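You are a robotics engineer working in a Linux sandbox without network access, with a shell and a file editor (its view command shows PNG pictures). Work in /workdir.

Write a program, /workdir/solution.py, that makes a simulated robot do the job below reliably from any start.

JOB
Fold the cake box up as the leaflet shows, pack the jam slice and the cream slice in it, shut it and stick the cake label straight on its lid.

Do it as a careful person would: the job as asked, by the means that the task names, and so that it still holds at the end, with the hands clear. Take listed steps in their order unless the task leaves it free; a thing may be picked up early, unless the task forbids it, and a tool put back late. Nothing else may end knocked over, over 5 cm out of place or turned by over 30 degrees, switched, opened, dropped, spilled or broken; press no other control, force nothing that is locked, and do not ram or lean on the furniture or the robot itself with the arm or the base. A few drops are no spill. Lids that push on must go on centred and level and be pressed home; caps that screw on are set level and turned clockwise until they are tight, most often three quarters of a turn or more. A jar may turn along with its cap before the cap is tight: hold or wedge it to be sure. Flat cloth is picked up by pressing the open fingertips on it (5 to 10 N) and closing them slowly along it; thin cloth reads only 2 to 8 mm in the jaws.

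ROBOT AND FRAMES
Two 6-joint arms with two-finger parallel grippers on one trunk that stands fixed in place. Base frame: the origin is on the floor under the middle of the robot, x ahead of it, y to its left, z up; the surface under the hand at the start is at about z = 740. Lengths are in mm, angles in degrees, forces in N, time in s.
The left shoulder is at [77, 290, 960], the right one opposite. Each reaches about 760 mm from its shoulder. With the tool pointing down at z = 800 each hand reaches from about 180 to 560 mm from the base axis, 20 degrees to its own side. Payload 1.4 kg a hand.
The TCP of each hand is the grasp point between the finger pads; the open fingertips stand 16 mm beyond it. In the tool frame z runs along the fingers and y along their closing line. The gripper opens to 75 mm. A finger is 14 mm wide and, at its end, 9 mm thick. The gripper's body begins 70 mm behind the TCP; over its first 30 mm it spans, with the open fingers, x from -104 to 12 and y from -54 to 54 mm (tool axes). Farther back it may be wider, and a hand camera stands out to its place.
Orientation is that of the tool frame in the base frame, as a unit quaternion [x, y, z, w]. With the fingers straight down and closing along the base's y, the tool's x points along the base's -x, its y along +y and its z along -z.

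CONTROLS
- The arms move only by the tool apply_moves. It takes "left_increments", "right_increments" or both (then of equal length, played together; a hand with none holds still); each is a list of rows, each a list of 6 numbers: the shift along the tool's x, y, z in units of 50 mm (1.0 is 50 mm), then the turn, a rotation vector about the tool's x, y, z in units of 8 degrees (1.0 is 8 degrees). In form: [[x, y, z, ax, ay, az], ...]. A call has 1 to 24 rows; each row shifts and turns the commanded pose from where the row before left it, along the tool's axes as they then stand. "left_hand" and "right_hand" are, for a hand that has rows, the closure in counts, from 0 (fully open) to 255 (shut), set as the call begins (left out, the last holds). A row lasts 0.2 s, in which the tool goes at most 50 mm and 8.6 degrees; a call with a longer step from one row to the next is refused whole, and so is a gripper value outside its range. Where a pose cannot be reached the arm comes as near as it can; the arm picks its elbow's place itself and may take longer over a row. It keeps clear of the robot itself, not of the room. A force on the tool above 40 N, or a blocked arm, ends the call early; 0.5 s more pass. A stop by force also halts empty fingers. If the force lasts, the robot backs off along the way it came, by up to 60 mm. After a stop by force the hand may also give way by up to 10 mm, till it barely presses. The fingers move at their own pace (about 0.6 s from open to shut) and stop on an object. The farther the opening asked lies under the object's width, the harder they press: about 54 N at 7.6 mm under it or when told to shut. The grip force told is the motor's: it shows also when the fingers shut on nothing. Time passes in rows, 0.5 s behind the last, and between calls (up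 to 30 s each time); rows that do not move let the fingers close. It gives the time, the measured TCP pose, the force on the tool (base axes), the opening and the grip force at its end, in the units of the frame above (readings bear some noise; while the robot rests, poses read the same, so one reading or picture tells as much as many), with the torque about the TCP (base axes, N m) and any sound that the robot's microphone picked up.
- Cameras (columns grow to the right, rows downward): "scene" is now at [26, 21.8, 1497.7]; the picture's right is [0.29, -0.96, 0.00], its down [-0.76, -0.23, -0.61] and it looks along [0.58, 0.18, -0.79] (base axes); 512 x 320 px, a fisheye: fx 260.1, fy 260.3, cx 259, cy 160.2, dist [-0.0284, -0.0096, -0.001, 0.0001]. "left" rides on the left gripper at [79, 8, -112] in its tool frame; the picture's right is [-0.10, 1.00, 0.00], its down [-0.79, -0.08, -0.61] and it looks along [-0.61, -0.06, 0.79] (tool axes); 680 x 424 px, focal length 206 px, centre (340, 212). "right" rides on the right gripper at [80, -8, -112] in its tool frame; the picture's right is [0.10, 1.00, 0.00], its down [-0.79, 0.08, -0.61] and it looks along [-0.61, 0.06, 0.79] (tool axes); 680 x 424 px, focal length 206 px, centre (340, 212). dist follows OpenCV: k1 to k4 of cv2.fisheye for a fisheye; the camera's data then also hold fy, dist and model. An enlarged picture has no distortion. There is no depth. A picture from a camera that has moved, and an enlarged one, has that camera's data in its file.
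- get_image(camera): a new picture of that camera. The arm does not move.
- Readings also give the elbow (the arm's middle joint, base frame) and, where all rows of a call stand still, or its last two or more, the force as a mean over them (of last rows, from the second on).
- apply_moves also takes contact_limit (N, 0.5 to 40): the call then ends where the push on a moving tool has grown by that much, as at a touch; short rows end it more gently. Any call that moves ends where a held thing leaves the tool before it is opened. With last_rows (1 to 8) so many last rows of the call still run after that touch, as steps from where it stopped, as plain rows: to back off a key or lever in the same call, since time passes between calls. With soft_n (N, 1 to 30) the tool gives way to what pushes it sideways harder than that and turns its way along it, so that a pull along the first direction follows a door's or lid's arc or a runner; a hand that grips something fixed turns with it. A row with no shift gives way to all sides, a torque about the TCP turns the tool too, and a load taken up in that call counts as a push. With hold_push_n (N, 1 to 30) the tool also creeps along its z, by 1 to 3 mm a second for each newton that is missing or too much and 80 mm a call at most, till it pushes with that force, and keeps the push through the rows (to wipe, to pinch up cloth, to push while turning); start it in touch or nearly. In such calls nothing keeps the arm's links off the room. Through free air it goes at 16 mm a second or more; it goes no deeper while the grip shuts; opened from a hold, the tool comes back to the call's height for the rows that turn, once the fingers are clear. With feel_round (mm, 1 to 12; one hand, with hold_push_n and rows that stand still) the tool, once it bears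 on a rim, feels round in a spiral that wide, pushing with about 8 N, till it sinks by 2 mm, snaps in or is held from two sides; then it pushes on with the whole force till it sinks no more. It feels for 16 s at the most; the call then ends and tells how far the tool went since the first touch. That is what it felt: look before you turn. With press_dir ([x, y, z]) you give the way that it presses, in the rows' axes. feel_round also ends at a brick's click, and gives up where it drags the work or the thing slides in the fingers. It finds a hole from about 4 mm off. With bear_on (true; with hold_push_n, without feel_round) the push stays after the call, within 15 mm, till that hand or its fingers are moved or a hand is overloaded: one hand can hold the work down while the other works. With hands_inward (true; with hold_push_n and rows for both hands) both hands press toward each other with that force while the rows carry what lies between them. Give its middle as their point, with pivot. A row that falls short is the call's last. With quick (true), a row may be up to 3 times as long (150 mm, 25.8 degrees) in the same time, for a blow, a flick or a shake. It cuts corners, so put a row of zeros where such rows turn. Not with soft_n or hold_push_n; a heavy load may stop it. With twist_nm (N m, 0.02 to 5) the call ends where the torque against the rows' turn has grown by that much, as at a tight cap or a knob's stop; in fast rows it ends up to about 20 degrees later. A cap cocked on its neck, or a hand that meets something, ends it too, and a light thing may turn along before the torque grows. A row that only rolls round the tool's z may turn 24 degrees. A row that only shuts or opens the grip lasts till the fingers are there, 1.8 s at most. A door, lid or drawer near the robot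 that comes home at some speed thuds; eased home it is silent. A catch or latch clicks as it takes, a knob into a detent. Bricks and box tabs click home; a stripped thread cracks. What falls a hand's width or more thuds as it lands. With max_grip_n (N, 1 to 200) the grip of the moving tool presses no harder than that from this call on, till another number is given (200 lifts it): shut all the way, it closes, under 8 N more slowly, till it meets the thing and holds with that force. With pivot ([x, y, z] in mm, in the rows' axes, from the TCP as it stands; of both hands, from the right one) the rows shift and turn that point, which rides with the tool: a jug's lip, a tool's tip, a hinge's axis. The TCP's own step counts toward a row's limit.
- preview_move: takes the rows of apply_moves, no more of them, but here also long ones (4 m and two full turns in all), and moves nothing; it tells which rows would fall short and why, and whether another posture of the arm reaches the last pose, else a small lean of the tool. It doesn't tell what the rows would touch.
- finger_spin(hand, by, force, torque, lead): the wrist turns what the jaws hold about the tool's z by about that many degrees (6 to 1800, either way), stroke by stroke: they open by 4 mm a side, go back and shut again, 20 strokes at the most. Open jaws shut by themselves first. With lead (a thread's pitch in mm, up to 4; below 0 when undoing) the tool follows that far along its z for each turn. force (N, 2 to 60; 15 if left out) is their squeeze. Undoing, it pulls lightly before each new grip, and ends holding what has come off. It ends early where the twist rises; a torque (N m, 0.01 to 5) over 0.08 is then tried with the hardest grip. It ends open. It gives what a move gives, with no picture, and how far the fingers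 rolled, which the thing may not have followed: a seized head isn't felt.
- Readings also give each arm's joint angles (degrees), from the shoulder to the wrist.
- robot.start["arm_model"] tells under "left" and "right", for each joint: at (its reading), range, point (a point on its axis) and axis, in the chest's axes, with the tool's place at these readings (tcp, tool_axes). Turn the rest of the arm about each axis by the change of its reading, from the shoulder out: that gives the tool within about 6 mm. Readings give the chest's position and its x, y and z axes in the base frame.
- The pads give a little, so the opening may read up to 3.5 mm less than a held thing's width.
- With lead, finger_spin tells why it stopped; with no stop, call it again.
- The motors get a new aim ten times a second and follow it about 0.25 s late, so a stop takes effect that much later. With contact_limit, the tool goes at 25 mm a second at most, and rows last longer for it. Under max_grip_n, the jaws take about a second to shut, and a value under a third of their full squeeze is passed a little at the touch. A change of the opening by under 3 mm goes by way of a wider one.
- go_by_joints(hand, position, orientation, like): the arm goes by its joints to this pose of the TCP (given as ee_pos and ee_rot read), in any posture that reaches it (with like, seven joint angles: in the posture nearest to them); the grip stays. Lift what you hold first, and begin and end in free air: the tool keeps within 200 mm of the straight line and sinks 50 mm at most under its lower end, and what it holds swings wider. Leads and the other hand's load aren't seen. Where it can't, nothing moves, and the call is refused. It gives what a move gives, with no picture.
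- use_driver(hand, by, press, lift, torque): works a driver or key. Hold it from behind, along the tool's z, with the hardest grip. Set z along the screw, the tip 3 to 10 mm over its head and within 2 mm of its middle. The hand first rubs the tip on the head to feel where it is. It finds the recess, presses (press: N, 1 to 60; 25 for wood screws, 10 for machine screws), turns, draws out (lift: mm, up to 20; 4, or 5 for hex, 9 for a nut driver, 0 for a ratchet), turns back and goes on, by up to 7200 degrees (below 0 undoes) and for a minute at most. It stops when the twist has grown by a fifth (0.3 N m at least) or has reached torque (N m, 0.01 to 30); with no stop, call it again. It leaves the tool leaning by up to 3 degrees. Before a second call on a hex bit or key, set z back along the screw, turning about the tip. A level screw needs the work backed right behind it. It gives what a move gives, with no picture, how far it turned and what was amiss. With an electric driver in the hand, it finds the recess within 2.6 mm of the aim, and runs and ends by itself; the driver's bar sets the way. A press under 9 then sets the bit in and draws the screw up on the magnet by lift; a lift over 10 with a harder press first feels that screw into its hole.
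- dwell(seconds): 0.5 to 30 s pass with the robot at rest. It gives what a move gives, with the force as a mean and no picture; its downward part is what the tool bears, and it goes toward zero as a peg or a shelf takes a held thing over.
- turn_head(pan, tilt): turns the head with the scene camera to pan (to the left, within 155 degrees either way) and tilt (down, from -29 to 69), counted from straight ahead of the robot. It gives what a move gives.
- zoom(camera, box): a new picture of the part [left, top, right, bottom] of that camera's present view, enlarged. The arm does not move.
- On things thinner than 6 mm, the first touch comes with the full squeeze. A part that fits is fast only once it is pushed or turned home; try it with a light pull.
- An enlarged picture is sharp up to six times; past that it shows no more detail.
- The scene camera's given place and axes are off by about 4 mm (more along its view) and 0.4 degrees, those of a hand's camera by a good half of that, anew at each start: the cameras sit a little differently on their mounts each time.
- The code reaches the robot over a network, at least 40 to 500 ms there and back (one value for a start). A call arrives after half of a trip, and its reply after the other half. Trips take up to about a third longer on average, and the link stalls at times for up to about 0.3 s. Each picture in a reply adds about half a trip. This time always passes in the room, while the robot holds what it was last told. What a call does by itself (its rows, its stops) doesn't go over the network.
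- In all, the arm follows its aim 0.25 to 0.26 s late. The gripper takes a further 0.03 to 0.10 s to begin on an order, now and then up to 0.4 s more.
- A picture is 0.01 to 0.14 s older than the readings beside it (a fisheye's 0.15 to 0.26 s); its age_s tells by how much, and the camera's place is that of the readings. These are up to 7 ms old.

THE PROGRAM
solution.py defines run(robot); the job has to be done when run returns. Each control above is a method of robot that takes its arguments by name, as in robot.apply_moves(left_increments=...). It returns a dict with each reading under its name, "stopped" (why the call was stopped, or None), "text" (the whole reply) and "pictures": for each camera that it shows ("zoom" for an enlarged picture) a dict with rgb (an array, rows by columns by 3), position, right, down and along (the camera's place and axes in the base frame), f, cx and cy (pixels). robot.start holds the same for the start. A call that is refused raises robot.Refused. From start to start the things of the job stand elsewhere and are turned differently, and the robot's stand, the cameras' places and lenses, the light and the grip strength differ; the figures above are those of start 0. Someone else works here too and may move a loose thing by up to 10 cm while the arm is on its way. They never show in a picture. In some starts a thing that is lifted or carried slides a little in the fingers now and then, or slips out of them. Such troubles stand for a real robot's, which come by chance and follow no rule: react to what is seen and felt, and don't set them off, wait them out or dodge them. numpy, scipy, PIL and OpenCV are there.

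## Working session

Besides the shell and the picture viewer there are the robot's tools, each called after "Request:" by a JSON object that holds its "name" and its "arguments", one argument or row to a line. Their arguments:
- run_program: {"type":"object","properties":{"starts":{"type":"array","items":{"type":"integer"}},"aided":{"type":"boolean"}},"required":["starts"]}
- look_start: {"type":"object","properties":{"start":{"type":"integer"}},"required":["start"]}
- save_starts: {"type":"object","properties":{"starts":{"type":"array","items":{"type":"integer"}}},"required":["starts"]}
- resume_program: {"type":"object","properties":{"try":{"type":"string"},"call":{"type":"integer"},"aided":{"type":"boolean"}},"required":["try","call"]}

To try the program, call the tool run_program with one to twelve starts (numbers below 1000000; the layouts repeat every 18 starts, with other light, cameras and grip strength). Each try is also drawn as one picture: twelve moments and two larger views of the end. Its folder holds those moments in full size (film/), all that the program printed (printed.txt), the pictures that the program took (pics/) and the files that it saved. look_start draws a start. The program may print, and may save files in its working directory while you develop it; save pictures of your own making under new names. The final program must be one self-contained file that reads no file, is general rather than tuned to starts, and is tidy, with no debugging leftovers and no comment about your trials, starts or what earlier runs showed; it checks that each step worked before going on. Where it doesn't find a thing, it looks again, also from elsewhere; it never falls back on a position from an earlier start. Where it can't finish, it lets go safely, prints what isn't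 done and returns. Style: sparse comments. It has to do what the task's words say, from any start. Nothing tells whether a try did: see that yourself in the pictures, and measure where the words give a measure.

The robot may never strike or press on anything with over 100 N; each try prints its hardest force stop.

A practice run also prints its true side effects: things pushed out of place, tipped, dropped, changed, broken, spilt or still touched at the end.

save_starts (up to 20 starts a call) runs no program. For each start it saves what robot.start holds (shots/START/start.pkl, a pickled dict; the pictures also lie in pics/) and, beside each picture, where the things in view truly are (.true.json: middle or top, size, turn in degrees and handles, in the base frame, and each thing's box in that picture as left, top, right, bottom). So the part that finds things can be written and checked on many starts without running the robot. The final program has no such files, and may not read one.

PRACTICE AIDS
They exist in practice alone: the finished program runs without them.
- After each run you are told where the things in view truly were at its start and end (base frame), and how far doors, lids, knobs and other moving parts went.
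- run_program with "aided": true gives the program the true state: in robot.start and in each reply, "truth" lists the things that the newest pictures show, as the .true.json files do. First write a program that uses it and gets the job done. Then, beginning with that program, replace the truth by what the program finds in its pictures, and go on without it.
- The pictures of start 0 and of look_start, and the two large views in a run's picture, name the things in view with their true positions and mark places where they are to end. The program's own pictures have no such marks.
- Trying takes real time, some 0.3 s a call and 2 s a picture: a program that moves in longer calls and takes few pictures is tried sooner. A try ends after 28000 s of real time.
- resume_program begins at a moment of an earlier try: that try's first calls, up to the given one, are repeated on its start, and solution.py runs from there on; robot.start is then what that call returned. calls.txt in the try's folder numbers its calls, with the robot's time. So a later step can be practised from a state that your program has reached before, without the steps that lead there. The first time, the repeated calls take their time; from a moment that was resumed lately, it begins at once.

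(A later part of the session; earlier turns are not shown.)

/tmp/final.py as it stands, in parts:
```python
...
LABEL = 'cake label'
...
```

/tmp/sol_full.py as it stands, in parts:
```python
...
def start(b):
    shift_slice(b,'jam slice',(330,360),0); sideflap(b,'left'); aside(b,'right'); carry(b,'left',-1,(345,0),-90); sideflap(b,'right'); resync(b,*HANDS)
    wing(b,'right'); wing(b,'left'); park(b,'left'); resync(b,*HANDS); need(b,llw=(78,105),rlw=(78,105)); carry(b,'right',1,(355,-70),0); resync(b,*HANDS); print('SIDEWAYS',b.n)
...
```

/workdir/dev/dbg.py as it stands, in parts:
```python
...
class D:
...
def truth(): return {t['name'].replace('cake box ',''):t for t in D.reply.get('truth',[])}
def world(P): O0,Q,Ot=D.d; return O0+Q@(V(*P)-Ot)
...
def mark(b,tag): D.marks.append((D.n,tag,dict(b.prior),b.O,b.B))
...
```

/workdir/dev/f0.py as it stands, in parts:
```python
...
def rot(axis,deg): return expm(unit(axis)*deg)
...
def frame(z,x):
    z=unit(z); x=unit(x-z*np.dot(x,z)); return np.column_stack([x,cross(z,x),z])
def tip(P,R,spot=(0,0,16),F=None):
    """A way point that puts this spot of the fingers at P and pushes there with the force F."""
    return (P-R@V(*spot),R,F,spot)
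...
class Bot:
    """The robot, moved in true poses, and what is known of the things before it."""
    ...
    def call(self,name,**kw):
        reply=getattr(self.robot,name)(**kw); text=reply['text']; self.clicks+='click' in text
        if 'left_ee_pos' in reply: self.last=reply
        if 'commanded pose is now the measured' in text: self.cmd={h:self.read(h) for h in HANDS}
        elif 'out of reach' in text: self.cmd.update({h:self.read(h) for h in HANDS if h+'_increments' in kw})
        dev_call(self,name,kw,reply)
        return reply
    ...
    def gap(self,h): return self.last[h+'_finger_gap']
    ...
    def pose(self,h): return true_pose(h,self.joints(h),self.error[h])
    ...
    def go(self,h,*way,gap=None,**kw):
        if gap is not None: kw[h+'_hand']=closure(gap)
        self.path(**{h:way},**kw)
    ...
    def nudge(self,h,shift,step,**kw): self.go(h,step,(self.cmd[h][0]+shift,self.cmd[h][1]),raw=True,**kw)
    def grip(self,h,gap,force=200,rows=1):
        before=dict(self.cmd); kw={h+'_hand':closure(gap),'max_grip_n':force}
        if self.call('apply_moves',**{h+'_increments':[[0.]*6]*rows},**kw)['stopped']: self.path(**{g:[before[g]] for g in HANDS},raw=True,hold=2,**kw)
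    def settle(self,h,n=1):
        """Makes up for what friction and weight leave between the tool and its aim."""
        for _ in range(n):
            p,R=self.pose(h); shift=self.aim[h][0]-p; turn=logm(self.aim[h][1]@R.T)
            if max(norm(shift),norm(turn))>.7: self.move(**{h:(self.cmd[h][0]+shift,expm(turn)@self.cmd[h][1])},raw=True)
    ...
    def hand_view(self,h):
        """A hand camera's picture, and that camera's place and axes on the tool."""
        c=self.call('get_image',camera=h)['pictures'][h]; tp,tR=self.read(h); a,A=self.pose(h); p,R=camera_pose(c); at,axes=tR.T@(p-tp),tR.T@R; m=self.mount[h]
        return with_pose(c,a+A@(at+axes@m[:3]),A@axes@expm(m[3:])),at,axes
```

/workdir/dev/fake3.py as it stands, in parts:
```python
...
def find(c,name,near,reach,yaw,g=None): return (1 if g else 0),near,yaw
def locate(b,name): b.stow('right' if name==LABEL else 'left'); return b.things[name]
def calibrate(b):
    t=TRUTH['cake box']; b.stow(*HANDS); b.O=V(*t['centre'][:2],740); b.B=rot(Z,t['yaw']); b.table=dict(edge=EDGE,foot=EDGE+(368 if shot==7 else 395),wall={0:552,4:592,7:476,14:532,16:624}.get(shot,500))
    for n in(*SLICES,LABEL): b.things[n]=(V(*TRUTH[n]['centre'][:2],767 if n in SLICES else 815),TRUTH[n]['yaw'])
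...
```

```bash
cd /workdir; cat dev/f1.py | tail -n +181; cat dev/f3.py; cat dev/dbg.py; cat dev/mk.py; cat x.sh; cat dev/e61.py
```

```text
    if len(shots)<3: raise Upset('the hand camera does not see the blank')
    return shots
def calibrate(b):
    """Brings the head camera and both arms into one frame."""
    survey(b); focus=b.O+b.B@V(0,50,0); c=b.scene(focus,78); p,R,_=fit_camera(c,b.O,b.B,V(.1,.1,.3,1,1,.1)); p0,R0=camera_pose(c); Q=R0@R.T
    b.O=V(*(p0+Q@(b.O-p))[:2],TABLE); b.B=rot(Z,heading(Q@b.B)); b.pink=pink_level(c,b.O,b.B); b.sight=Sight(b,focus)
    shots=blank_shots(b,'right')+blank_shots(b,'left'); unmoved(b); x=bundle(shots,b.O)
    b.error={'left':x[3:12],'right':x[18:27]}; b.mount={'left':x[12:18],'right':x[27:]}; b.O=b.O+V(*x[:2],0); b.B=rot(Z,x[2])@b.B
    p,R,_=fit_camera(c,b.O,b.B,V(.2,.2,.2,.7,.7,.7)); b.eye=(p-p0,R@R0.T)
    dev_frame(b)
def survey(b):
    b.stow(*HANDS)
    for pan in(0,20,-20):
        b.call('turn_head',pan=pan,tilt=62); c=b.scene(); score,O,yaw=find_box(c,V(400,-30,TABLE),200,{},np.arange(-180,180,6.))
        note('box',round(score,2),O,yaw)
        if score>.6: break
    else: raise Upset('the blank is not to be seen')
    b.O,b.B=O,rot(Z,yaw); b.table=find_table(c,b.O,b.B)
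    note(b.table)
'# ---- keeping track of things'
HAND_BALLS=V((0,0,0,22),(0,0,-30,45),(0,0,-70,62),(-50,0,-100,68),(0,0,-120,70),(70,0,-112,42),(-44,0,-166,72),(-100,0,-166,55))
def arm_cover(b,c):
    """Where the arms may hide things in the picture."""
    img=np.zeros(c['rgb'].shape[:2],np.uint8)
    for h in HANDS:
        p,R,_,at=fk(h,b.joints(h)); balls=[(p+R@ball[:3],ball[3]) for ball in HAND_BALLS]+[(P,70) for j in(2,3,4) for P in np.linspace(at[j],at[j+1],8)]
        for P,r in balls: cv2.circle(img,np.clip(project(c,P),-9e3,9e3).astype(int).tolist(),int(r*c['f']/max((P-c['position'])@c['along'],50)),1,-1)
    return img>0
def slope(img): return np.stack([cv2.Sobel(img,-1,1,0),cv2.Sobel(img,-1,0,1)],-1)/8
def depths(R,t,eye,rays):
    """Where each ray from eye meets the nearest panel, in lengths of that ray."""
    e=np.einsum('ki,kij->kj',eye-t,R)[:,None]; d=rays@R; at=-e[...,2]/(d[...,2]+1e-12)
    return np.where(panel_at(e+d*at[...,None])==np.arange(len(R))[:,None],at,np.inf).min(0)
class Sight:
    """An enlarged picture of the box, on which its edges can be laid."""
    def __init__(self,b,focus):
        self.focus=focus; self.c=b.scene(focus); T=tones(cv2.GaussianBlur(self.c['rgb'],(0,0),.8)); red=T[...,1]-b.pink
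        self.pink=np.clip((red+.27)/.18,0,1); self.card=(self.pink>.7)&(red<.25); self.near=cv2.dilate(self.pink,np.ones((3,3)))
        self.arms=arm_cover(b,self.c); self.hidden=cv2.dilate((self.arms&(self.pink<.5)).astype(np.float32),np.ones((5,5)))
        self.rim=slope(cv2.GaussianBlur(self.pink,(0,0),1))/.3; gx,gy=np.moveaxis(np.stack([slope(T[...,0]),slope(T[...,1])*1.5]),-1,0)
        self.lines=cv2.GaussianBlur(np.stack([gx*gx,2*gx*gy,gy*gy],-1).sum(0),(0,0),1.2)
    def edges(self,O,B,A,which=slice(None)):
        """The edge points in sight: their numbers, places, pixels and normals, and on which side the box ends."""
        c=self.c; R,t=(V(*x) for x in zip(*fold(A).values())); eye=(c['position']-O)@B; i=np.arange(len(EDGE_AT))[which]; k=EDGE_PANEL[i]
        t=t+R[:,:,2]*np.sign(((eye-t)*R[:,:,2]).sum(1))[:,None]*.75; P=np.einsum('nij,nj->ni',R[k],EDGE_AT[i])+t[k]; along=np.einsum('nij,nj->ni',R[k],np.cross(Z,EDGE_OUT[i]))
        uv=project(c,O+P@B.T); d=project(c,O+(P+along)@B.T)-uv; size=np.hypot(*d.T); n=np.c_[d[:,1],-d[:,0]]/size[:,None]
        beside=n@V(c['right'],c['down'])@B*1.6*norm(eye)/c['f']; here,behind,ahead=depths(R,t,eye,np.vstack([P,P-beside,P+beside])-eye).reshape(3,-1)
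        ok=(here>.997)&(size>.4*np.median(size))&in_view(c,O+P@B.T,3)&(sample(self.hidden,uv[None])[0]<.5)
        return i[ok],P[ok],uv[ok],n[ok],(np.isfinite(ahead)*1.-np.isfinite(behind))[ok]
    def strength(self,uv,n,side,offsets):
        """How much of an edge there is at these offsets along the normals."""
        if not len(uv): return np.zeros((0,len(offsets)))
        at=uv[:,None]+n[:,None]*offsets[:,None]; rim=(sample(self.rim,at)*n[:,None]).sum(-1)*side[:,None]
        line=np.sqrt(np.maximum((sample(self.lines,at)*np.c_[n[:,0]**2,n[:,0]*n[:,1],n[:,1]**2][:,None]).sum(-1),0))
        return np.where(side[:,None]!=0,np.clip(rim,0,1.2),.8*line/(line+.025)*sample(self.near,at))*(1-sample(self.hidden,at))
    def support(self,uv,n,side,reach):
        offsets=np.arange(-reach,reach+.1)
        return (self.strength(uv,n,side,offsets)*np.exp(-.5*(offsets/reach)**2)).max(1,initial=0)-.3
    def scan(self,O,B,A,hinge,mean,spread):
        """The best angle for one hinge; edges that the rest of the box explains count for little."""
        taken=np.zeros_like(self.pink)
        for p in self.edges(O,B,A,~RIDES[hinge])[2].astype(int).tolist(): cv2.circle(taken,p,3,1,-1)
        def worth(a):
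            uv,n,side=self.edges(O,B,{**A,hinge:a},RIDES[hinge])[2:]; u,v=uv.astype(int).T
            return np.minimum(self.support(uv,n,side,3),1-.85*taken[v,u]).sum()-.7*((a-mean)/spread)**2
        return max(np.clip(mean+np.arange(-2.5*spread,2.5*spread+1,3),-120,172),key=worth)
    def refine(self,O,B,A,prior,reaches):
        mean,spread=V(*[prior[n] for n in HINGES]).T; stiff=np.r_[.01,.01,.01,2/spread**2]
        for reach in reaches:
            i,P,uv,n,side=self.edges(O,B,A); offsets=np.arange(-reach-1,reach+1.1,.5); E=self.strength(uv,n,side,offsets)
            E*=np.pad((E[:,1:-1]>=E[:,2:])&(E[:,1:-1]>E[:,:-2]),((0,0),(1,1)))*np.exp(-.5*(offsets/reach)**2)
            r=offsets[E.argmax(1)]; weight=np.maximum(E.max(1,initial=0)-.15,0)*np.where(side!=0,1,.6); F=fold(A); moves=[X+0*P,Y+0*P,np.cross(Z,P)*np.radians(1)]
            for hinge in HINGES:
                parent,at,out,_=PANELS[hinge]; R,t=F[parent]; moves.append(np.cross(R@V(out[1],-out[0],0),P-R@V(*at,0)-t)*np.radians(1)*RIDES[hinge][i,None])
            J=((project(self.c,O+(P+V(*moves))@B.T)-uv)*n).sum(-1).T; angles=V(*[A[hinge] for hinge in HINGES]); x=np.zeros(len(stiff))
            for scale in(1,.5,.3,.3):
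                w=weight/(1+((r-J@x)/(reach*scale))**2); x=np.linalg.solve(J.T@(J*w[:,None])+np.diag(stiff),J.T@(w*r)-stiff*np.r_[0,0,0,angles-mean])
            O=O+B@V(*x[:2],0); B=B@rot(Z,x[2]); A=dict(zip(HINGES,angles+x[3:]))
        return O,B,A
    def fit(self,O,B,prior):
        """The share of the box's outline that fits, and its place, axes and hinge angles."""
        O,B,A=self.refine(O,B,{n:prior[n][0] for n in HINGES},prior,(12,8,5))
        for _ in range(2):
            for hinge in sorted(HINGES,key=lambda n:-prior[n][1]):
                if prior[hinge][1]>=6: A[hinge]=self.scan(O,B,A,hinge,*prior[hinge])
            O,B,A=self.refine(O,B,A,prior,(4,3,2))
        uv,n,side=self.edges(O,B,A)[2:]
        return (self.support(uv,n,side,2)[side!=0]>0).sum()/((side!=0).sum()+5),O,B,A
def look(b,*away):
    """Measures the box; gives a function from its frame to the robot's, and its axes u and v."""
    def fit_at(O,B):
        sight=Sight(b,O+B@V(0,55,20))
        return (*sight.fit(O,B,b.prior),sight)
    b.aside(*away)
    if not b.seen:
        best=fit_at(b.O,b.B)
        for turn,enough in((0,.5 if b.exits else .78),(90,.6),(-90,.6),(180,.6)):
            if best[0]<enough and not(turn and b.exits):
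                _,O,yaw=find_box(b.scene(),b.O,170,{n:p[0] for n,p in b.prior.items()},heading(b.B)+turn+np.arange(-48,49,6.)); best=max(best,fit_at(O,rot(Z,yaw)),key=lambda f:f[0])
        dev_look(b,best)
        if best[0]<.45: raise Upset('the box is not clear to see')
        _,b.O,b.B,b.A,b.sight=best; b.seen=True
    O,B=b.O,b.B
    return (lambda *p:O+B@V(*p)),*B.T[:2]
def confirm(b,*away,**least):
    """Checks that these hinges have been folded far enough."""
    look(b,*away)
    for hinge,angle in least.items():
        if b.A[hinge]<angle: raise Upset(f'hinge {hinge} stands at {b.A[hinge]:.0f} degrees')
        b.prior[hinge]=(b.A[hinge],min(b.prior[hinge][1],6))
def moved(b):
    """Whether there is card where there was none at the last look."""
    now=Sight(b,b.sight.focus); before=cv2.dilate(np.maximum(b.sight.pink,b.sight.hidden),np.ones((11,11)))>.3
    stray=cv2.morphologyEx((now.card&~now.arms&~before).astype(np.uint8),cv2.MORPH_OPEN,np.ones((5,5))).sum()
    dev_stray(b,stray)
    return stray>450
def unmoved(b):
    if moved(b): raise Upset('the box has been moved')
def views_of(b,name):
    """Pictures to look for a thing in, with where to look and how far round."""
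    h,near,reach=('right',V(440,-390,TABLE+75),190) if name==LABEL else('left',V(440,230,TABLE+27),260); b.stow(h)
    if name in b.things: yield b.scene(b.things[name][0],50),b.things[name][0],90
    yield b.scene(),near,reach
    for y in(near[1],near[1]/2):
        b.go(h,(V(340,y,980),DOWN),hold=1); c=b.hand_view(h)[0]; b.stow(h); yield c,near,reach
def locate(b,name):
    for c,near,reach in views_of(b,name):
        score,P,yaw=found=find(c,name,near,reach)
        if reach>90: score,P,yaw=max(find(b.scene(P,50),name,P,20),found,key=lambda f:f[0]-.2*(f is found))
        dev_found(b,name,score,P,yaw)
        if score>.6: b.things[name]=(P,yaw); return P,yaw
    raise Upset(f'the {name} is not to be seen')
def close_look(b,h,name):
    """Where the hand's camera sees the thing under the fingers, unless it has been moved."""
    P,yaw=b.things[name]; score,Q,turn=find(b.hand_view(h)[0],name,P,25,yaw); turn=(turn-yaw+90)%180-90
    note('  close',name,round(score,2),Q-P,round(turn,1))
    if score<.3 or norm(Q-P)>10 or abs(turn)>10: raise Upset(f'the {name} has been moved')
    return Q
'# ---- the job'
def back_off(b):
    """Lets go with both hands, the working one first, and moves them aside."""
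    for h in sorted(HANDS,key=lambda h:h in b.exits):
        with suppress(Upset,b.robot.Refused):
            p,R=b.pose(h)
            if h in b.exits: release(b,h)
            elif p[2]<TABLE+150: b.go(h,(p,R)); b.grip(h,b.gap(h)+22); b.go(h,20,(p-R[:,2]*40,R),(p-R[:,2]*40+Z*40,R))
    for h in HANDS:
        with suppress(Upset,b.robot.Refused): b.aside(h)
def attempt(b,step,*args):
    for _ in range(3):
        before=dict(b.prior); note('==',step.__name__,*[a for a in args if np.isscalar(a)])
        try: return step(b,*args)
        except(Upset,b.robot.Refused) as upset: trouble=str(upset); dev_upset(b,step,upset)
        '# the hinges now stand somewhere between where they were and where they should be'
        for hinge,(mean,spread) in b.prior.items(): b.prior[hinge]=((2*mean+before[hinge][0])/3,max(spread,abs(mean-before[hinge][0])/3.5))
        back_off(b)
    raise Undone(trouble)
def fold_box(b):
    attempt(b,calibrate)
    for name in(LABEL,*SLICES): attempt(b,locate,name)
    stops=stages(b); first=first_hand(b); second=OTHER[first]; moves=[(first,SIDE[first])]
    if b.B[0,1]<0:
        '# the lid points at the robot: each hand turns the blank half of the way'
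        stops.insert(0,(np.maximum(stops[1][0],(380,-np.inf,0)),0)); second='left'; moves=[('left',1),('right',1)]
    room=free_room(b,stops,(first,second)); note(stops,first)
    for name in sorted(SLICES,key=lambda n:b.things[n][0][0]): attempt(b,make_room,name,*room)
    attempt(b,side_flap,first,-18 if b.O[0]>345 else 18)
    for move,stop in zip(moves,stops): attempt(b,slide_box,*move,stop)
    attempt(b,side_flap,second,18)
    for h in('right','left'): attempt(b,lid_wing,h)
    attempt(b,slide_box,'right',1,stops[-2])
    for step in(start_front,tuck_flap,back_wall,front_wall): attempt(b,step)
    attempt(b,slide_box,'right',1,stops[-1])
    for h in('right','left'): attempt(b,ear,h,'b'); attempt(b,ear,h,'f'); attempt(b,side_wall,h)
    attempt(b,wing_in,'left'); back_off(b)
def pack_slices(b):
    for name,u in zip(SLICES,(33,-31)): attempt(b,pack,name,u)
def shut_box(b): attempt(b,wing_in,'right'); attempt(b,shut_lid)
def label_box(b): attempt(b,lay_label); attempt(b,press_label)
def run(robot):
    b=Bot(robot); parts={'folding the box':fold_box,'packing the slices':pack_slices,'shutting the box':shut_box,'sticking the label on':label_box}
    try:
        for name in list(parts): parts[name](b); del parts[name]
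    except Undone as trouble: print(f'Not done: {", ".join(parts)} ({trouble})')
    back_off(b)
import sys,pickle,time,contextlib,traceback
np.set_printoptions(precision=1,suppress=True,linewidth=200)
note=print
STD=('clock','left_','right_','chest','head pan','left joints','right joints')
class D:
    n=0; hist=[]; marks=[]; ang={}; names=(); reply={}; d=None; upsets=[]; t0=time.time()
def truth(): return {t['name'].replace('cake box ',''):t for t in D.reply.get('truth',[])}
def world(P): O0,Q,Ot=D.d; return O0+Q@(V(*P)-Ot)
def dev_call(b,name,kw,r):
    D.n+=1; D.reply=r; ex=[l[:200] for l in r['text'].split('\n') if l and not l.startswith(STD+('stops so far',)) and l!='taken' and 'times; it has' not in l]
    if ex: print(f'  [{D.n}]',ex)
    D.ang.update({''.join(w[0] for w in n.split()):t['now'] for n,t in truth().items() if 'now' in t})
    if 'cake box' in truth(): D.box=truth()['cake box']
    D.hist.append((D.n,name,kw,dict(b.cmd),{k:v for k,v in r.items() if k!='pictures'},{k:{a:x for a,x in v.items() if a!='rgb'} for k,v in r.get('pictures',{}).items()}))
def dev_lean(b,h,lean): pass
def dev_plan(b,ways,kw): pass
def touch(b,*a,**k): pass
def tell(b,*names): D.names=names
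def mark(b,tag): D.marks.append((D.n,tag,dict(b.prior),b.O,b.B))
def dev_frame(b):
    t=getattr(D,'box',None)
    if t: D.d=(b.O,b.B@rot(Z,-t['yaw']),V(*t['centre'][:2],740)); print('CAL',D.n,b.O-D.d[2],round(heading(D.d[1]),2))
def dev_look(b,best):
    q,O,B,A,_=best; mark(b,sys._getframe(2).f_code.co_name); t=truth().get('cake box'); D.marks[-1]+=(q,O,B,dict(A))
    if t and D.d: Bt=D.d[1]@rot(Z,t['yaw']); print(D.n,f'LOOK q{q:.2f}',(Bt.T@(O-world((*t['centre'][:2],740))))[:2],round(logm(Bt.T@B)[2],1),f"tilt{t['tilt']}" if t.get('tilt') else '',*[f'{h}{D.ang.get(h,0):.0f}{A[h]-D.ang.get(h,0):+.0f}' for h in HINGES if abs(A[h]-D.ang.get(h,0))>3.5])
    else: print(D.n,f'LOOK q{q:.2f}',O[:2],round(heading(B),1),*[f'{h}{A[h]:.0f}' for h in HINGES if abs(A[h])>5])
def dev_stray(b,n): mark(b,'stray'); print(D.n,'STRAY',n)
def dev_found(b,name,score,P,yaw):
    t=truth().get(name); mark(b,'found '+name)
    print(D.n,'FOUND',name,round(score,2),P,round(yaw),*(((P-world(t['centre']))[:2],round((yaw-t['yaw']-heading(D.d[1])+90)%180-90,1)) if t and D.d else()))
def dev_upset(b,step,e): D.upsets.append(f'{step.__name__}@{D.n}: {e}'); print(D.n,'UPSET',step.__name__,e)
def peek(b,h):
    if PEEK: b.call('get_image',camera=h); mark(b,'peek '+h+' '+sys._getframe(1).f_code.co_name)
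def glance(b): b.scene(b.O+b.B@V(0,55,20)); mark(b,'glance')
def load(b,h):
    q=ik(h,*b.read(h))[0]; qc=ik(h,*b.cmd[h])[0]; p,R,J,_=fk(h,q); return np.linalg.solve(J.T,STIFFNESS*np.radians(qc-q)*1000)[:3]
def st(b,t,h):
    c=truth().get('cake box',{}); T={''.join(w[0] for w in n.split()) for n,x in truth().items() if 'now' in x}
    print(D.n,int(b.last['clock']),t,*[f'{n}={D.ang[n]:.0f}'+'?'*(n not in T) for n in D.names if n in D.ang],'|',*[int(x) for x in c.get('centre',())[:2]],c.get('yaw',''),c.get('tilt') or '',np.round((b.at(h)-b.O)@b.B).astype(int),np.round(b.B.T@load(b,h)).astype(int))
job=run; BOTS=[]; bot_init=Bot.__init__
def keep(s,r): bot_init(s,r); BOTS.append(s)
Bot.__init__=keep
def run(robot):
    err=''
    with open('log.txt','w',buffering=1) as f,contextlib.redirect_stdout(f):
        try: job(robot)
        except Exception as e: err=repr(e)[:100]+' '+' '.join(f'{t.name}:{t.lineno}' for t in traceback.extract_tb(e.__traceback__)[1:7]); print(traceback.format_exc())
    b=BOTS[0]; pickle.dump(D.hist,open('hist.pkl','wb')); pickle.dump((D.marks,b.error,dict(eye=b.eye,d=D.d,pink=b.pink,mount=b.mount,table=b.table,things=b.things)),open('marks.pkl','wb'))
    print(D.n,int(b.last['clock']),err,*D.upsets,*[l for l in open('log.txt') if l.startswith('Not done')],sep='; ')
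"""python3 dev/mk.py [dev|peek|final]"""
import ast,sys,re,io,tokenize
mode=sys.argv[1] if sys.argv[1:] else 'dev'
src=''.join(open(f'/workdir/dev/f{i}.py').read() for i in range(4))
if mode!='final':
    open('/workdir/solution.py','w').write(src+f'PEEK={mode=="peek"}\n'+open('/workdir/dev/dbg.py').read()); compile(open('/workdir/solution.py').read(),'s','exec'); sys.exit()
DEV=re.compile(r'dev_\w+|note|st|peek|touch|tell|glance')
class Strip(ast.NodeTransformer):
    def visit_Expr(s,n):
        if isinstance(n.value,ast.Call) and isinstance(n.value.func,ast.Name) and DEV.fullmatch(n.value.func.id): return None
        return s.generic_visit(n)
    def visit_Name(s,n): n.id={'V':'vec','Vv':'V'}.get(n.id,n.id); return n
    def visit_arg(s,n): n.arg={'Vv':'V'}.get(n.arg,n.arg); return n
    def visit_FunctionDef(s,n):
        n.name={'V':'vec'}.get(n.name,n.name); return s.generic_visit(n)
tree=Strip().visit(ast.parse(src))
for n in ast.walk(tree):
    if getattr(n,'body',None)==[]: raise SystemExit(f'empty body at {n.lineno}')
WIDTH=120
def wrap(line):
    if len(line)<=WIDTH or line.lstrip().startswith(('"""','#')): return [line]
    indent=len(line)-len(line.lstrip()); toks=[]
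    try:
        for t in tokenize.generate_tokens(io.StringIO(line.strip()+'\n').readline): toks.append(t)
    except tokenize.TokenError: pass
    depth=0; cuts=[]; fs=0
    for t in toks:
        if t.type==tokenize.FSTRING_START: fs+=1
        if t.type==tokenize.FSTRING_END: fs-=1
        if fs: continue
        if t.string in('(','[','{'): depth+=1; cuts.append((t.end[1]+indent,depth+.8))
        elif t.string in(')',']','}'): depth-=1
        elif depth and t.string==',': cuts.append((t.end[1]+indent,depth))
        elif depth and t.string in('for','if','else','and','or'): cuts.append((t.start[1]+indent,depth-.2))
        elif depth and t.string in('+','-','|','&') and line[t.end[1]+indent]==' ': cuts.append((t.start[1]+indent,depth+.4))
    out=[]; at=0; pad=''
    while len(pad)+len(line[at:].lstrip() if at else line)>WIDTH:
        ok=[(d-2.2*(c-at)/WIDTH,c) for c,d in cuts if c>at+(12 if at else indent+8) and len(pad)+c-at<=WIDTH]
        if not ok: print('LONG',line); break
        c=min(ok)[1]; out.append(pad+(line[at:c].strip() if at else line[:c].rstrip())); at=c; pad=' '*(indent+(8 if line.rstrip().endswith(':') else 4))
    return out+[pad+line[at:].strip() if at else line]
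lines=[]
for node in tree.body:
    text=ast.unparse(ast.Module([node],[])) if node is tree.body[0] else ast.unparse(node); block=isinstance(node,(ast.FunctionDef,ast.ClassDef)); comment=text.startswith("'# ") or text.startswith('"# ')
    kind='block' if block else 'comment' if comment else 'import' if isinstance(node,(ast.Import,ast.ImportFrom)) else 'doc' if node is tree.body[0] else 'plain'
    if lines:
        if last=='comment': lines+=['']*(1 if kind=='plain' else 2)
        elif 'block' in(kind,last) or comment: lines+=['','']
        elif kind!=last or text=='import cv2': lines+=['']
    last=kind
    for l in text.split('\n'):
        m=re.fullmatch(r'''(\s*)(?:"""|'|")(# .*?)(?:"""|'|")''',l)
        if m: l=m[1]+m[2]
        if not l.strip() and lines and lines[-1].rstrip().endswith(':'): continue
        lines+=wrap(l)
text='\n'.join(lines)+'\n'
def bare(t): return ast.dump(ast.parse(re.sub(r'''(?m)^\s*(?:"""|'|")?# .*\n''','',t)))
assert bare(text)==bare(ast.unparse(tree)+'\n')
open(sys.argv[2] if sys.argv[2:] else '/workdir/solution.py','w').write(text); print(len(lines),'lines')
#!/bin/bash
cd /workdir; (cat dev/f0.py dev/f1.py dev/f2.py dev/f3.py dev/$1.py; echo PEEK=False; cat dev/dbg.py) > solution.py; python3 -m py_compile solution.py
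def lab(b,h='right'):
    t=truth().get(LABEL)
    if not t: return None
    p,R=b.pose(h); return np.round((world(t['centre'])-p-R[:,2]*16)@R).astype(int),t['tilt'],round(b.at(h)[2]-815,1),round(b.gap(h),1),t['centre'][2]-815,t['yaw']
def fmt(x): return '?' if x is None else f'{x[0][0]},{x[0][1]},{x[0][2]} t{x[1]:.0f} y{x[5]:.0f} z{x[2]} g{x[3]}'
def sink(b,h,z,step=2,**kw):
    for _ in range(5):
        rest=b.at(h)[2]-z
        if rest<.8: break
        p,R=b.cmd[h]; b.go(h,step,(p-Z*min(rest,6),R),raw=True,**kw)
def run(robot):
    b=Bot(robot); calibrate(b); locate(b,LABEL); h='right'; rng=np.random.default_rng(int(abs(robot.start['left_ee_pos'][0])*10))
    variants=[(25,3,45.5,41),(27,4,45.5,41),(27,4,43,38),(25,3,42,42)]; order=list(rng.permutation(len(variants))); stuck=False
    for k in order*4:
        off,d1,g1,gap=variants[k]; P,yaw=b.things[LABEL]; along=rot(Z,yaw)[:,1]; R=frame(-Z,-along); P=P-along*off
        b.go(h,tip(P+Z*35,R),tip(P+Z*25,R),gap=62); b.settle(h,2); s,Q,turn=find(b.hand_view(h)[0],LABEL,b.things[LABEL][0],25,yaw)
        if not hasattr(b,'home'): b.home=Q; b.yaw=turn
        at=(Q-b.home)@rot(Z,b.yaw); out=[f'{variants[k]} at {at[0]:.0f},{at[1]:.0f},{turn-b.yaw:.0f}']
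        if s<.5 or abs(at[1])>6: print('T',*out,'LOST'); break
        b.things[LABEL]=(Q,turn); along=rot(Z,turn)[:,1]; R=frame(-Z,-along); P=Q-along*(off+max(at[1],0))
        b.go(h,tip(P+Z*12,R),8,tip(P+Z*5,R)); b.settle(h,2); sink(b,h,815-d1,4); b.grip(h,50); out+=[f'z{b.at(h)[2]-815:.1f}']
        for n in range(4):
            p,Rc=b.cmd[h]; b.go(h,1.2,(p-Z*3,Rc),raw=True,gap=g1,hold=1); out+=[f"{b.at(h)[2]-815:.1f}/{b.last['right_gripper_force']:.0f}"]
            if b.last['right_gripper_force']<4 and b.at(h)[2]<815-6: break
        if gap!=g1: b.grip(h,gap,rows=2)
        out+=['| grip',fmt(lab(b))]
        b.go(h,8,tip(P+Z*8,R),25,tip(P+Z*40,R),tip(P+Z*40+along*40,R),tip(P+Z*40,R)); out+=['| up',fmt(lab(b))]; b.call('get_image',camera=h)
        Rh=frame(-Z,-rot(Z,b.yaw)[:,1]); P=b.home+Rh@R.T@(P-Q); R=Rh; b.go(h,15,tip(P+Z*15,R),tip(P-Z*3,R)); b.settle(h,2); b.grip(h,48,rows=2); b.grip(h,58,rows=2); b.go(h,10,tip(P+Z*30,R)); x=lab(b); out+=['| off',fmt(x)]
        print('T',*out)
        if x and x[4]>15: print('STUCK'); b.call('get_image',camera=h); break
```

```bash
cd /workdir; cat > dev/e62.py <<'EOF'
def lab(b,h='right'):
    t=truth().get(LABEL)
    if not t: return None
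    p,R=b.pose(h); return np.round((world(t['centre'])-p-R[:,2]*16)@R).astype(int),t['tilt'],round(b.at(h)[2]-815,1),round(b.gap(h),1),t['centre'][2]-815,t['yaw']
def fmt(x): return '?' if x is None else f'{x[0][0]},{x[0][1]},{x[0][2]} t{x[1]:.0f} z{x[2]} g{x[3]}'
def shot(b,h,tag):
    c=b.hand_view(h)[0]; x=lab(b); mark(b,'lab '+tag); return f'| {tag}@{D.n} '+fmt(x)
def run(robot):
    b=Bot(robot); calibrate(b); locate(b,LABEL); h='right'; rng=np.random.default_rng(int(abs(robot.start['left_ee_pos'][0])*10))
    variants=[('old',21),('slow',21),('slow',23.5),('deep',21)]; order=list(rng.permutation(len(variants)))
    for k in order*3:
        kind,off=variants[k]; P,yaw=b.things[LABEL]; along=rot(Z,yaw)[:,1]; R=frame(-Z,-along); P=P-along*off
        b.go(h,tip(P+Z*35,R),tip(P+Z*25,R),gap=62,max_grip_n=200); b.settle(h,2); s,Q,turn=find(b.hand_view(h)[0],LABEL,b.things[LABEL][0],25,yaw)
        if not hasattr(b,'home'): b.home=Q; b.yaw=turn
        at=(Q-b.home)@rot(Z,b.yaw); out=[f'{kind}{off} at {at[0]:.0f},{at[1]:.0f},{turn-b.yaw:.0f}']
        if s<.5 or abs(at[1])>7: print('T',*out,'LOST'); break
        b.things[LABEL]=(Q,turn); along=rot(Z,turn)[:,1]; R=frame(-Z,-along); P=Q-along*(off+max(at[1],0))
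        b.go(h,tip(P+Z*12,R),8,tip(P+Z*5,R)); b.settle(h,2)
        def depth(): return P[2]-b.at(h)[2]
        def log(): out.append(f'{depth():.1f}/{b.gap(h):.0f}')
        for _ in range(5):
            if depth()<3.2: b.nudge(h,-Z*min(4-depth(),6),4)
        log()
        if kind=='old':
            b.grip(h,50)
            for n in range(4):
                b.nudge(h,-Z*3-along*(n>0),1.2,gap=44,hold=1); log()
                if b.gap(h)<45.5 and depth()>6.5: break
            b.grip(h,38.5,rows=2)
        elif kind=='deep':
            b.grip(h,50)
            for n in range(5):
                b.nudge(h,-Z*3,1.2,gap=44,hold=1); log()
                if b.gap(h)<45.5 and depth()>9: break
            b.grip(h,38.5,rows=2)
        else:
            b.grip(h,52); b.nudge(h,-Z*7,1,gap=38.5,max_grip_n=6,hold=1); log()
            for n in range(3):
                if depth()<8.5: b.nudge(h,-Z*2,1.2,hold=1); log()
            b.grip(h,38.5,rows=2)
        out+=[shot(b,h,'grip')]
        b.go(h,8,tip(P+Z*8,R),hold=1); out+=[shot(b,h,'8')]
        b.go(h,20,tip(P+Z*40,R),hold=1); out+=[shot(b,h,'40')]
        b.go(h,35,tip(P+Z*40+along*40,R),tip(P+Z*40,R)); out+=['| up',fmt(lab(b))]
        Rh=frame(-Z,-rot(Z,b.yaw)[:,1]); P=b.home+Rh@R.T@(P-Q); R=Rh; b.go(h,15,tip(P+Z*15,R),tip(P-Z*3,R)); b.settle(h,2); b.grip(h,48,rows=2); b.grip(h,58,rows=2); b.go(h,10,tip(P+Z*30,R)); b.call('get_image',camera=h); x=lab(b); out+=['| off',fmt(x)]
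        print('T',*out)
        if x and x[4]>15: print('STUCK'); break
EOF
./x.sh e62
```

```text
(no output)
```

Request:
{"name": "run_program", "arguments": {
  "starts": [0,1,2,3,4,5,6,8,9,10,12,13],
  "aided": true
}}

```text
start 0: the program ran to its end; ended at 174 s after 145 calls; force stops 0; side effects: none; picture: runs/088_start0/film.png
truly, at the start (base frame, mm): cake box middle [426.0, -38.0, 741.0], turned -120.0 degrees; jam slice middle [343.0, 174.0, 753.0], turned -146.0 degrees; cake box inside top [430.0, -40.0, 742.0], turned -120.0 degrees; cream slice middle [386.0, 272.0, 753.0], turned -6.0 degrees; cake label middle [473.0, -425.0, 815.0], turned -106.0 degrees; cake box right wall top middle [357.0, -160.0, 741.0], turned to -0.0 degrees (shut 90.0, open 0.0); cake box right inner wall middle [343.0, -184.0, 741.0], turned to -0.0 degrees (shut 90.0, open 0.0); cake box right outer wall middle [371.0, -135.0, 741.0], turned to -0.0 degrees (shut 90.0, open 0.0); cake box right back ear middle [436.0, -162.0, 741.0], turned to 0.0 degrees (shut 90.0, open 0.0); cake box right front ear middle [314.0, -93.0, 741.0], turned to -0.0 degrees (shut 90.0, open 0.0); cake box left front ear middle [416.0, 86.0, 741.0], turned to -0.0 degrees (shut 90.0, open 0.0); cake box front wall middle [364.0, -2.0, 741.0], turned to 0.0 degrees (shut 90.0, open 0.0); cake box right lid wing middle [504.0, -193.0, 741.0], turned to 0.0 degrees (shut 90.0, open 0.0); cake box back wall middle [489.0, -73.0, 741.0], turned to -0.0 degrees (shut 90.0, open 0.0); cake box left outer wall middle [481.0, 60.0, 741.0], turned to -0.0 degrees (shut 90.0, open 0.0); cake box left wall top middle [495.0, 84.0, 741.0], turned to -0.0 degrees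 (shut 90.0, open 0.0)
truly, at the end (base frame, mm): cake box middle [426.0, -38.0, 741.0], turned -120.0 degrees; jam slice middle [343.0, 174.0, 753.0], turned -146.0 degrees; cake box inside top [430.0, -40.0, 742.0], turned -120.0 degrees; cream slice middle [386.0, 272.0, 753.0], turned -6.0 degrees; cake label middle [492.0, -421.0, 816.0], turned -95.0 degrees; label feeder middle [519.0, -438.0, 777.0], turned -106.0 degrees; cake box right lid wing middle [504.0, -193.0, 741.0], turned to 0.0 degrees (shut 90.0, open 0.0); cake box right back ear middle [436.0, -162.0, 741.0], turned to 0.0 degrees (shut 90.0, open 0.0); cake box right inner wall middle [343.0, -184.0, 741.0], turned to -0.0 degrees (shut 90.0, open 0.0); cake box right wall top middle [357.0, -160.0, 741.0], turned to -0.0 degrees (shut 90.0, open 0.0); cake box right outer wall middle [371.0, -135.0, 741.0], turned to -0.0 degrees (shut 90.0, open 0.0); cake box tuck flap middle [609.0, -142.0, 741.0], turned to -0.0 degrees (shut 90.0, open 0.0); cake box lid middle [550.0, -108.0, 741.0], turned to -0.0 degrees (shut 90.0, open 0.0); cake box back wall middle [489.0, -73.0, 741.0], turned to -0.0 degrees (shut 90.0, open 0.0); cake box right front ear middle [314.0, -93.0, 741.0], turned to -0.0 degrees (shut 90.0, open 0.0); cake box left front ear middle [416.0, 86.0, 741.0], turned to -0.0 degrees (shut 90.0, open 0.0)
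truly, parts that move: cake box right wall top turns from 90 (shut) to 0 (open) degrees: -0 at the start, -0 to -0 on the way, -0 at the end; cake box right inner wall turns from 90 (shut) to 0 (open) degrees: -0 at the start, -0 to -0 on the way, -0 at the end; cake box right outer wall turns from 90 (shut) to 0 (open) degrees: -0 at the start, -0 to -0 on the way, -0 at the end; cake box right back ear turns from 90 (shut) to 0 (open) degrees: 0 at the start, 0 to 0 on the way, 0 at the end; cake box right front ear turns from 90 (shut) to 0 (open) degrees: -0 at the start, -0 to -0 on the way, -0 at the end; cake box left front ear turns from 90 (shut) to 0 (open) degrees: -0 at the start, -0 to -0 on the way, -0 at the end; cake box front wall turns from 90 (shut) to 0 (open) degrees: 0 at the start, 0 to 0 on the way, 0 at the end; cake box right lid wing turns from 90 (shut) to 0 (open) degrees: 0 at the start, 0 to 0 on the way, 0 at the end
145; 173;

start 1: the program ran to its end; ended at 74 s after 59 calls; force stops 0; side effects: none; picture: runs/088_start1/film.png
truly, at the start (base frame, mm): cake box middle [476.0, -134.0, 741.0], turned -90.0 degrees; jam slice middle [411.0, 244.0, 753.0], turned 110.0 degrees; cake box inside top [480.0, -134.0, 742.0], turned -90.0 degrees; cream slice middle [523.0, 289.0, 753.0], turned -120.0 degrees; cake label middle [497.0, -486.0, 815.0], turned -68.0 degrees; cake box front wall middle [404.0, -134.0, 741.0], turned to 0.0 degrees (shut 90.0, open 0.0); cake box right front ear middle [406.0, -237.0, 741.0], turned to -0.0 degrees (shut 90.0, open 0.0); cake box left front ear middle [405.0, -31.0, 741.0], turned to -0.0 degrees (shut 90.0, open 0.0); cake box right outer wall middle [477.0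, -246.0, 741.0], turned to -0.0 degrees (shut 90.0, open 0.0); cake box right wall top middle [477.0, -274.0, 741.0], turned to -0.0 degrees (shut 90.0, open 0.0); cake box left outer wall middle [475.0, -22.0, 741.0], turned to -0.0 degrees (shut 90.0, open 0.0); cake box right inner wall middle [477.0, -302.0, 741.0], turned to -0.0 degrees (shut 90.0, open 0.0); cake box left wall top middle [475.0, 6.0, 741.0], turned to -0.0 degrees (shut 90.0, open 0.0); cake box left inner wall middle [474.0, 34.0, 741.0], turned to -0.0 degrees (shut 90.0, open 0.0); cake box back wall middle [548.0, -133.0, 741.0], turned to -0.0 degrees (shut 90.0, open 0.0); cake box right back ear middle [547.0, -236.0, 741.0], turned to 0.0 degrees (shut 90.0, open 0.0)
truly, at the end (base frame, mm): cake box middle [476.0, -134.0, 741.0], turned -90.0 degrees; jam slice middle [411.0, 244.0, 753.0], turned 110.0 degrees; cake box inside top [480.0, -134.0, 742.0], turned -90.0 degrees; cream slice middle [523.0, 289.0, 753.0], turned -120.0 degrees; cake label middle [437.0, -516.0, 740.0], turned -70.0 degrees; label feeder middle [541.0, -467.0, 777.0], turned -68.0 degrees; cake box right inner wall middle [477.0, -302.0, 741.0], turned to -0.0 degrees (shut 90.0, open 0.0); cake box right wall top middle [477.0, -274.0, 741.0], turned to -0.0 degrees (shut 90.0, open 0.0); cake box right outer wall middle [477.0, -246.0, 741.0], turned to -0.0 degrees (shut 90.0, open 0.0); cake box right back ear middle [547.0, -236.0, 741.0], turned to 0.0 degrees (shut 90.0, open 0.0); cake box right front ear middle [406.0, -237.0, 741.0], turned to -0.0 degrees (shut 90.0, open 0.0); cake box right lid wing middle [620.0, -229.0, 741.0], turned to 0.0 degrees (shut 90.0, open 0.0); cake box back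 wall middle [548.0, -133.0, 741.0], turned to -0.0 degrees (shut 90.0, open 0.0); cake box front wall middle [404.0, -134.0, 741.0], turned to 0.0 degrees (shut 90.0, open 0.0); cake box lid middle [619.0, -133.0, 741.0], turned to -0.0 degrees (shut 90.0, open 0.0); cake box tuck flap middle [686.0, -132.0, 741.0], turned to -0.0 degrees (shut 90.0, open 0.0)
truly, parts that move: cake box front wall turns from 90 (shut) to 0 (open) degrees: 0 at the start, 0 to 0 on the way, 0 at the end; cake box right front ear turns from 90 (shut) to 0 (open) degrees: -0 at the start, -0 to -0 on the way, -0 at the end; cake box left front ear turns from 90 (shut) to 0 (open) degrees: -0 at the start, -0 to -0 on the way, -0 at the end; cake box right outer wall turns from 90 (shut) to 0 (open) degrees: -0 at the start, -0 to -0 on the way, -0 at the end; cake box right wall top turns from 90 (shut) to 0 (open) degrees: -0 at the start, -0 to -0 on the way, -0 at the end; cake box left outer wall turns from 90 (shut) to 0 (open) degrees: -0 at the start, -0 to -0 on the way, -0 at the end; cake box right inner wall turns from 90 (shut) to 0 (open) degrees: -0 at the start, -0 to -0 on the way, -0 at the end; cake box left wall top turns from 90 (shut) to 0 (open) degrees: -0 at the start, -0 to -0 on the way, -0 at the end
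59; 74;

start 2: the program ran to its end; ended at 318 s after 295 calls; force stops 0; side effects: none; picture: runs/088_start2/film.png
truly, at the start (base frame, mm): cake box middle [313.0, -47.0, 741.0], turned -83.0 degrees; jam slice middle [420.0, 278.0, 753.0], turned -59.0 degrees; cake box inside top [317.0, -47.0, 742.0], turned -83.0 degrees; cream slice middle [436.0, 150.0, 753.0], turned 60.0 degrees; cake label middle [436.0, -386.0, 815.0], turned -119.0 degrees; cake box left inner wall middle [293.0, 120.0, 741.0], turned to -0.0 degrees (shut 90.0, open 0.0); cake box left wall top middle [297.0, 92.0, 741.0], turned to -0.0 degrees (shut 90.0, open 0.0); cake box left outer wall middle [300.0, 64.0, 741.0], turned to -0.0 degrees (shut 90.0, open 0.0); cake box left back ear middle [371.0, 64.0, 741.0], turned to 0.0 degrees (shut 90.0, open 0.0); cake box left front ear middle [231.0, 47.0, 741.0], turned to -0.0 degrees (shut 90.0, open 0.0); cake box right outer wall middle [327.0, -158.0, 741.0], turned to -0.0 degrees (shut 90.0, open 0.0); cake box left lid wing middle [445.0, 66.0, 741.0], turned to 0.0 degrees (shut 90.0, open 0.0); cake box right front ear middle [256.0, -158.0, 741.0], turned to -0.0 degrees (shut 90.0, open 0.0); cake box right wall top middle [330.0, -186.0, 741.0], turned to -0.0 degrees (shut 90.0, open 0.0); cake box right back ear middle [395.0, -141.0, 741.0], turned to 0.0 degrees (shut 90.0, open 0.0); cake box front wall middle [242.0, -56.0, 741.0], turned to 0.0 degrees (shut 90.0, open 0.0)
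truly, at the end (base frame, mm): cake box middle [313.0, -47.0, 741.0], turned -83.0 degrees; jam slice middle [420.0, 278.0, 753.0], turned -59.0 degrees; cake box inside top [317.0, -47.0, 742.0], turned -83.0 degrees; cream slice middle [436.0, 150.0, 753.0], turned 60.0 degrees; cake label middle [382.0, -355.0, 740.0], turned -129.0 degrees; label feeder middle [478.0, -409.0, 777.0], turned -119.0 degrees; cake box right inner wall middle [333.0, -214.0, 741.0], turned to -0.0 degrees (shut 90.0, open 0.0); cake box right wall top middle [330.0, -186.0, 741.0], turned to -0.0 degrees (shut 90.0, open 0.0); cake box right back ear middle [395.0, -141.0, 741.0], turned to 0.0 degrees (shut 90.0, open 0.0); cake box right outer wall middle [327.0, -158.0, 741.0], turned to -0.0 degrees (shut 90.0, open 0.0); cake box right lid wing middle [468.0, -126.0, 741.0], turned to 0.0 degrees (shut 90.0, open 0.0); cake box right front ear middle [256.0, -158.0, 741.0], turned to -0.0 degrees (shut 90.0, open 0.0); cake box left inner wall middle [293.0, 120.0, 741.0], turned to -0.0 degrees (shut 90.0, open 0.0); cake box back wall middle [385.0, -39.0, 741.0], turned to -0.0 degrees (shut 90.0, open 0.0); cake box lid middle [455.0, -30.0, 741.0], turned to -0.0 degrees (shut 90.0, open 0.0); cake box left wall top middle [297.0, 92.0, 741.0], turned to -0.0 degrees (shut 90.0, open 0.0)
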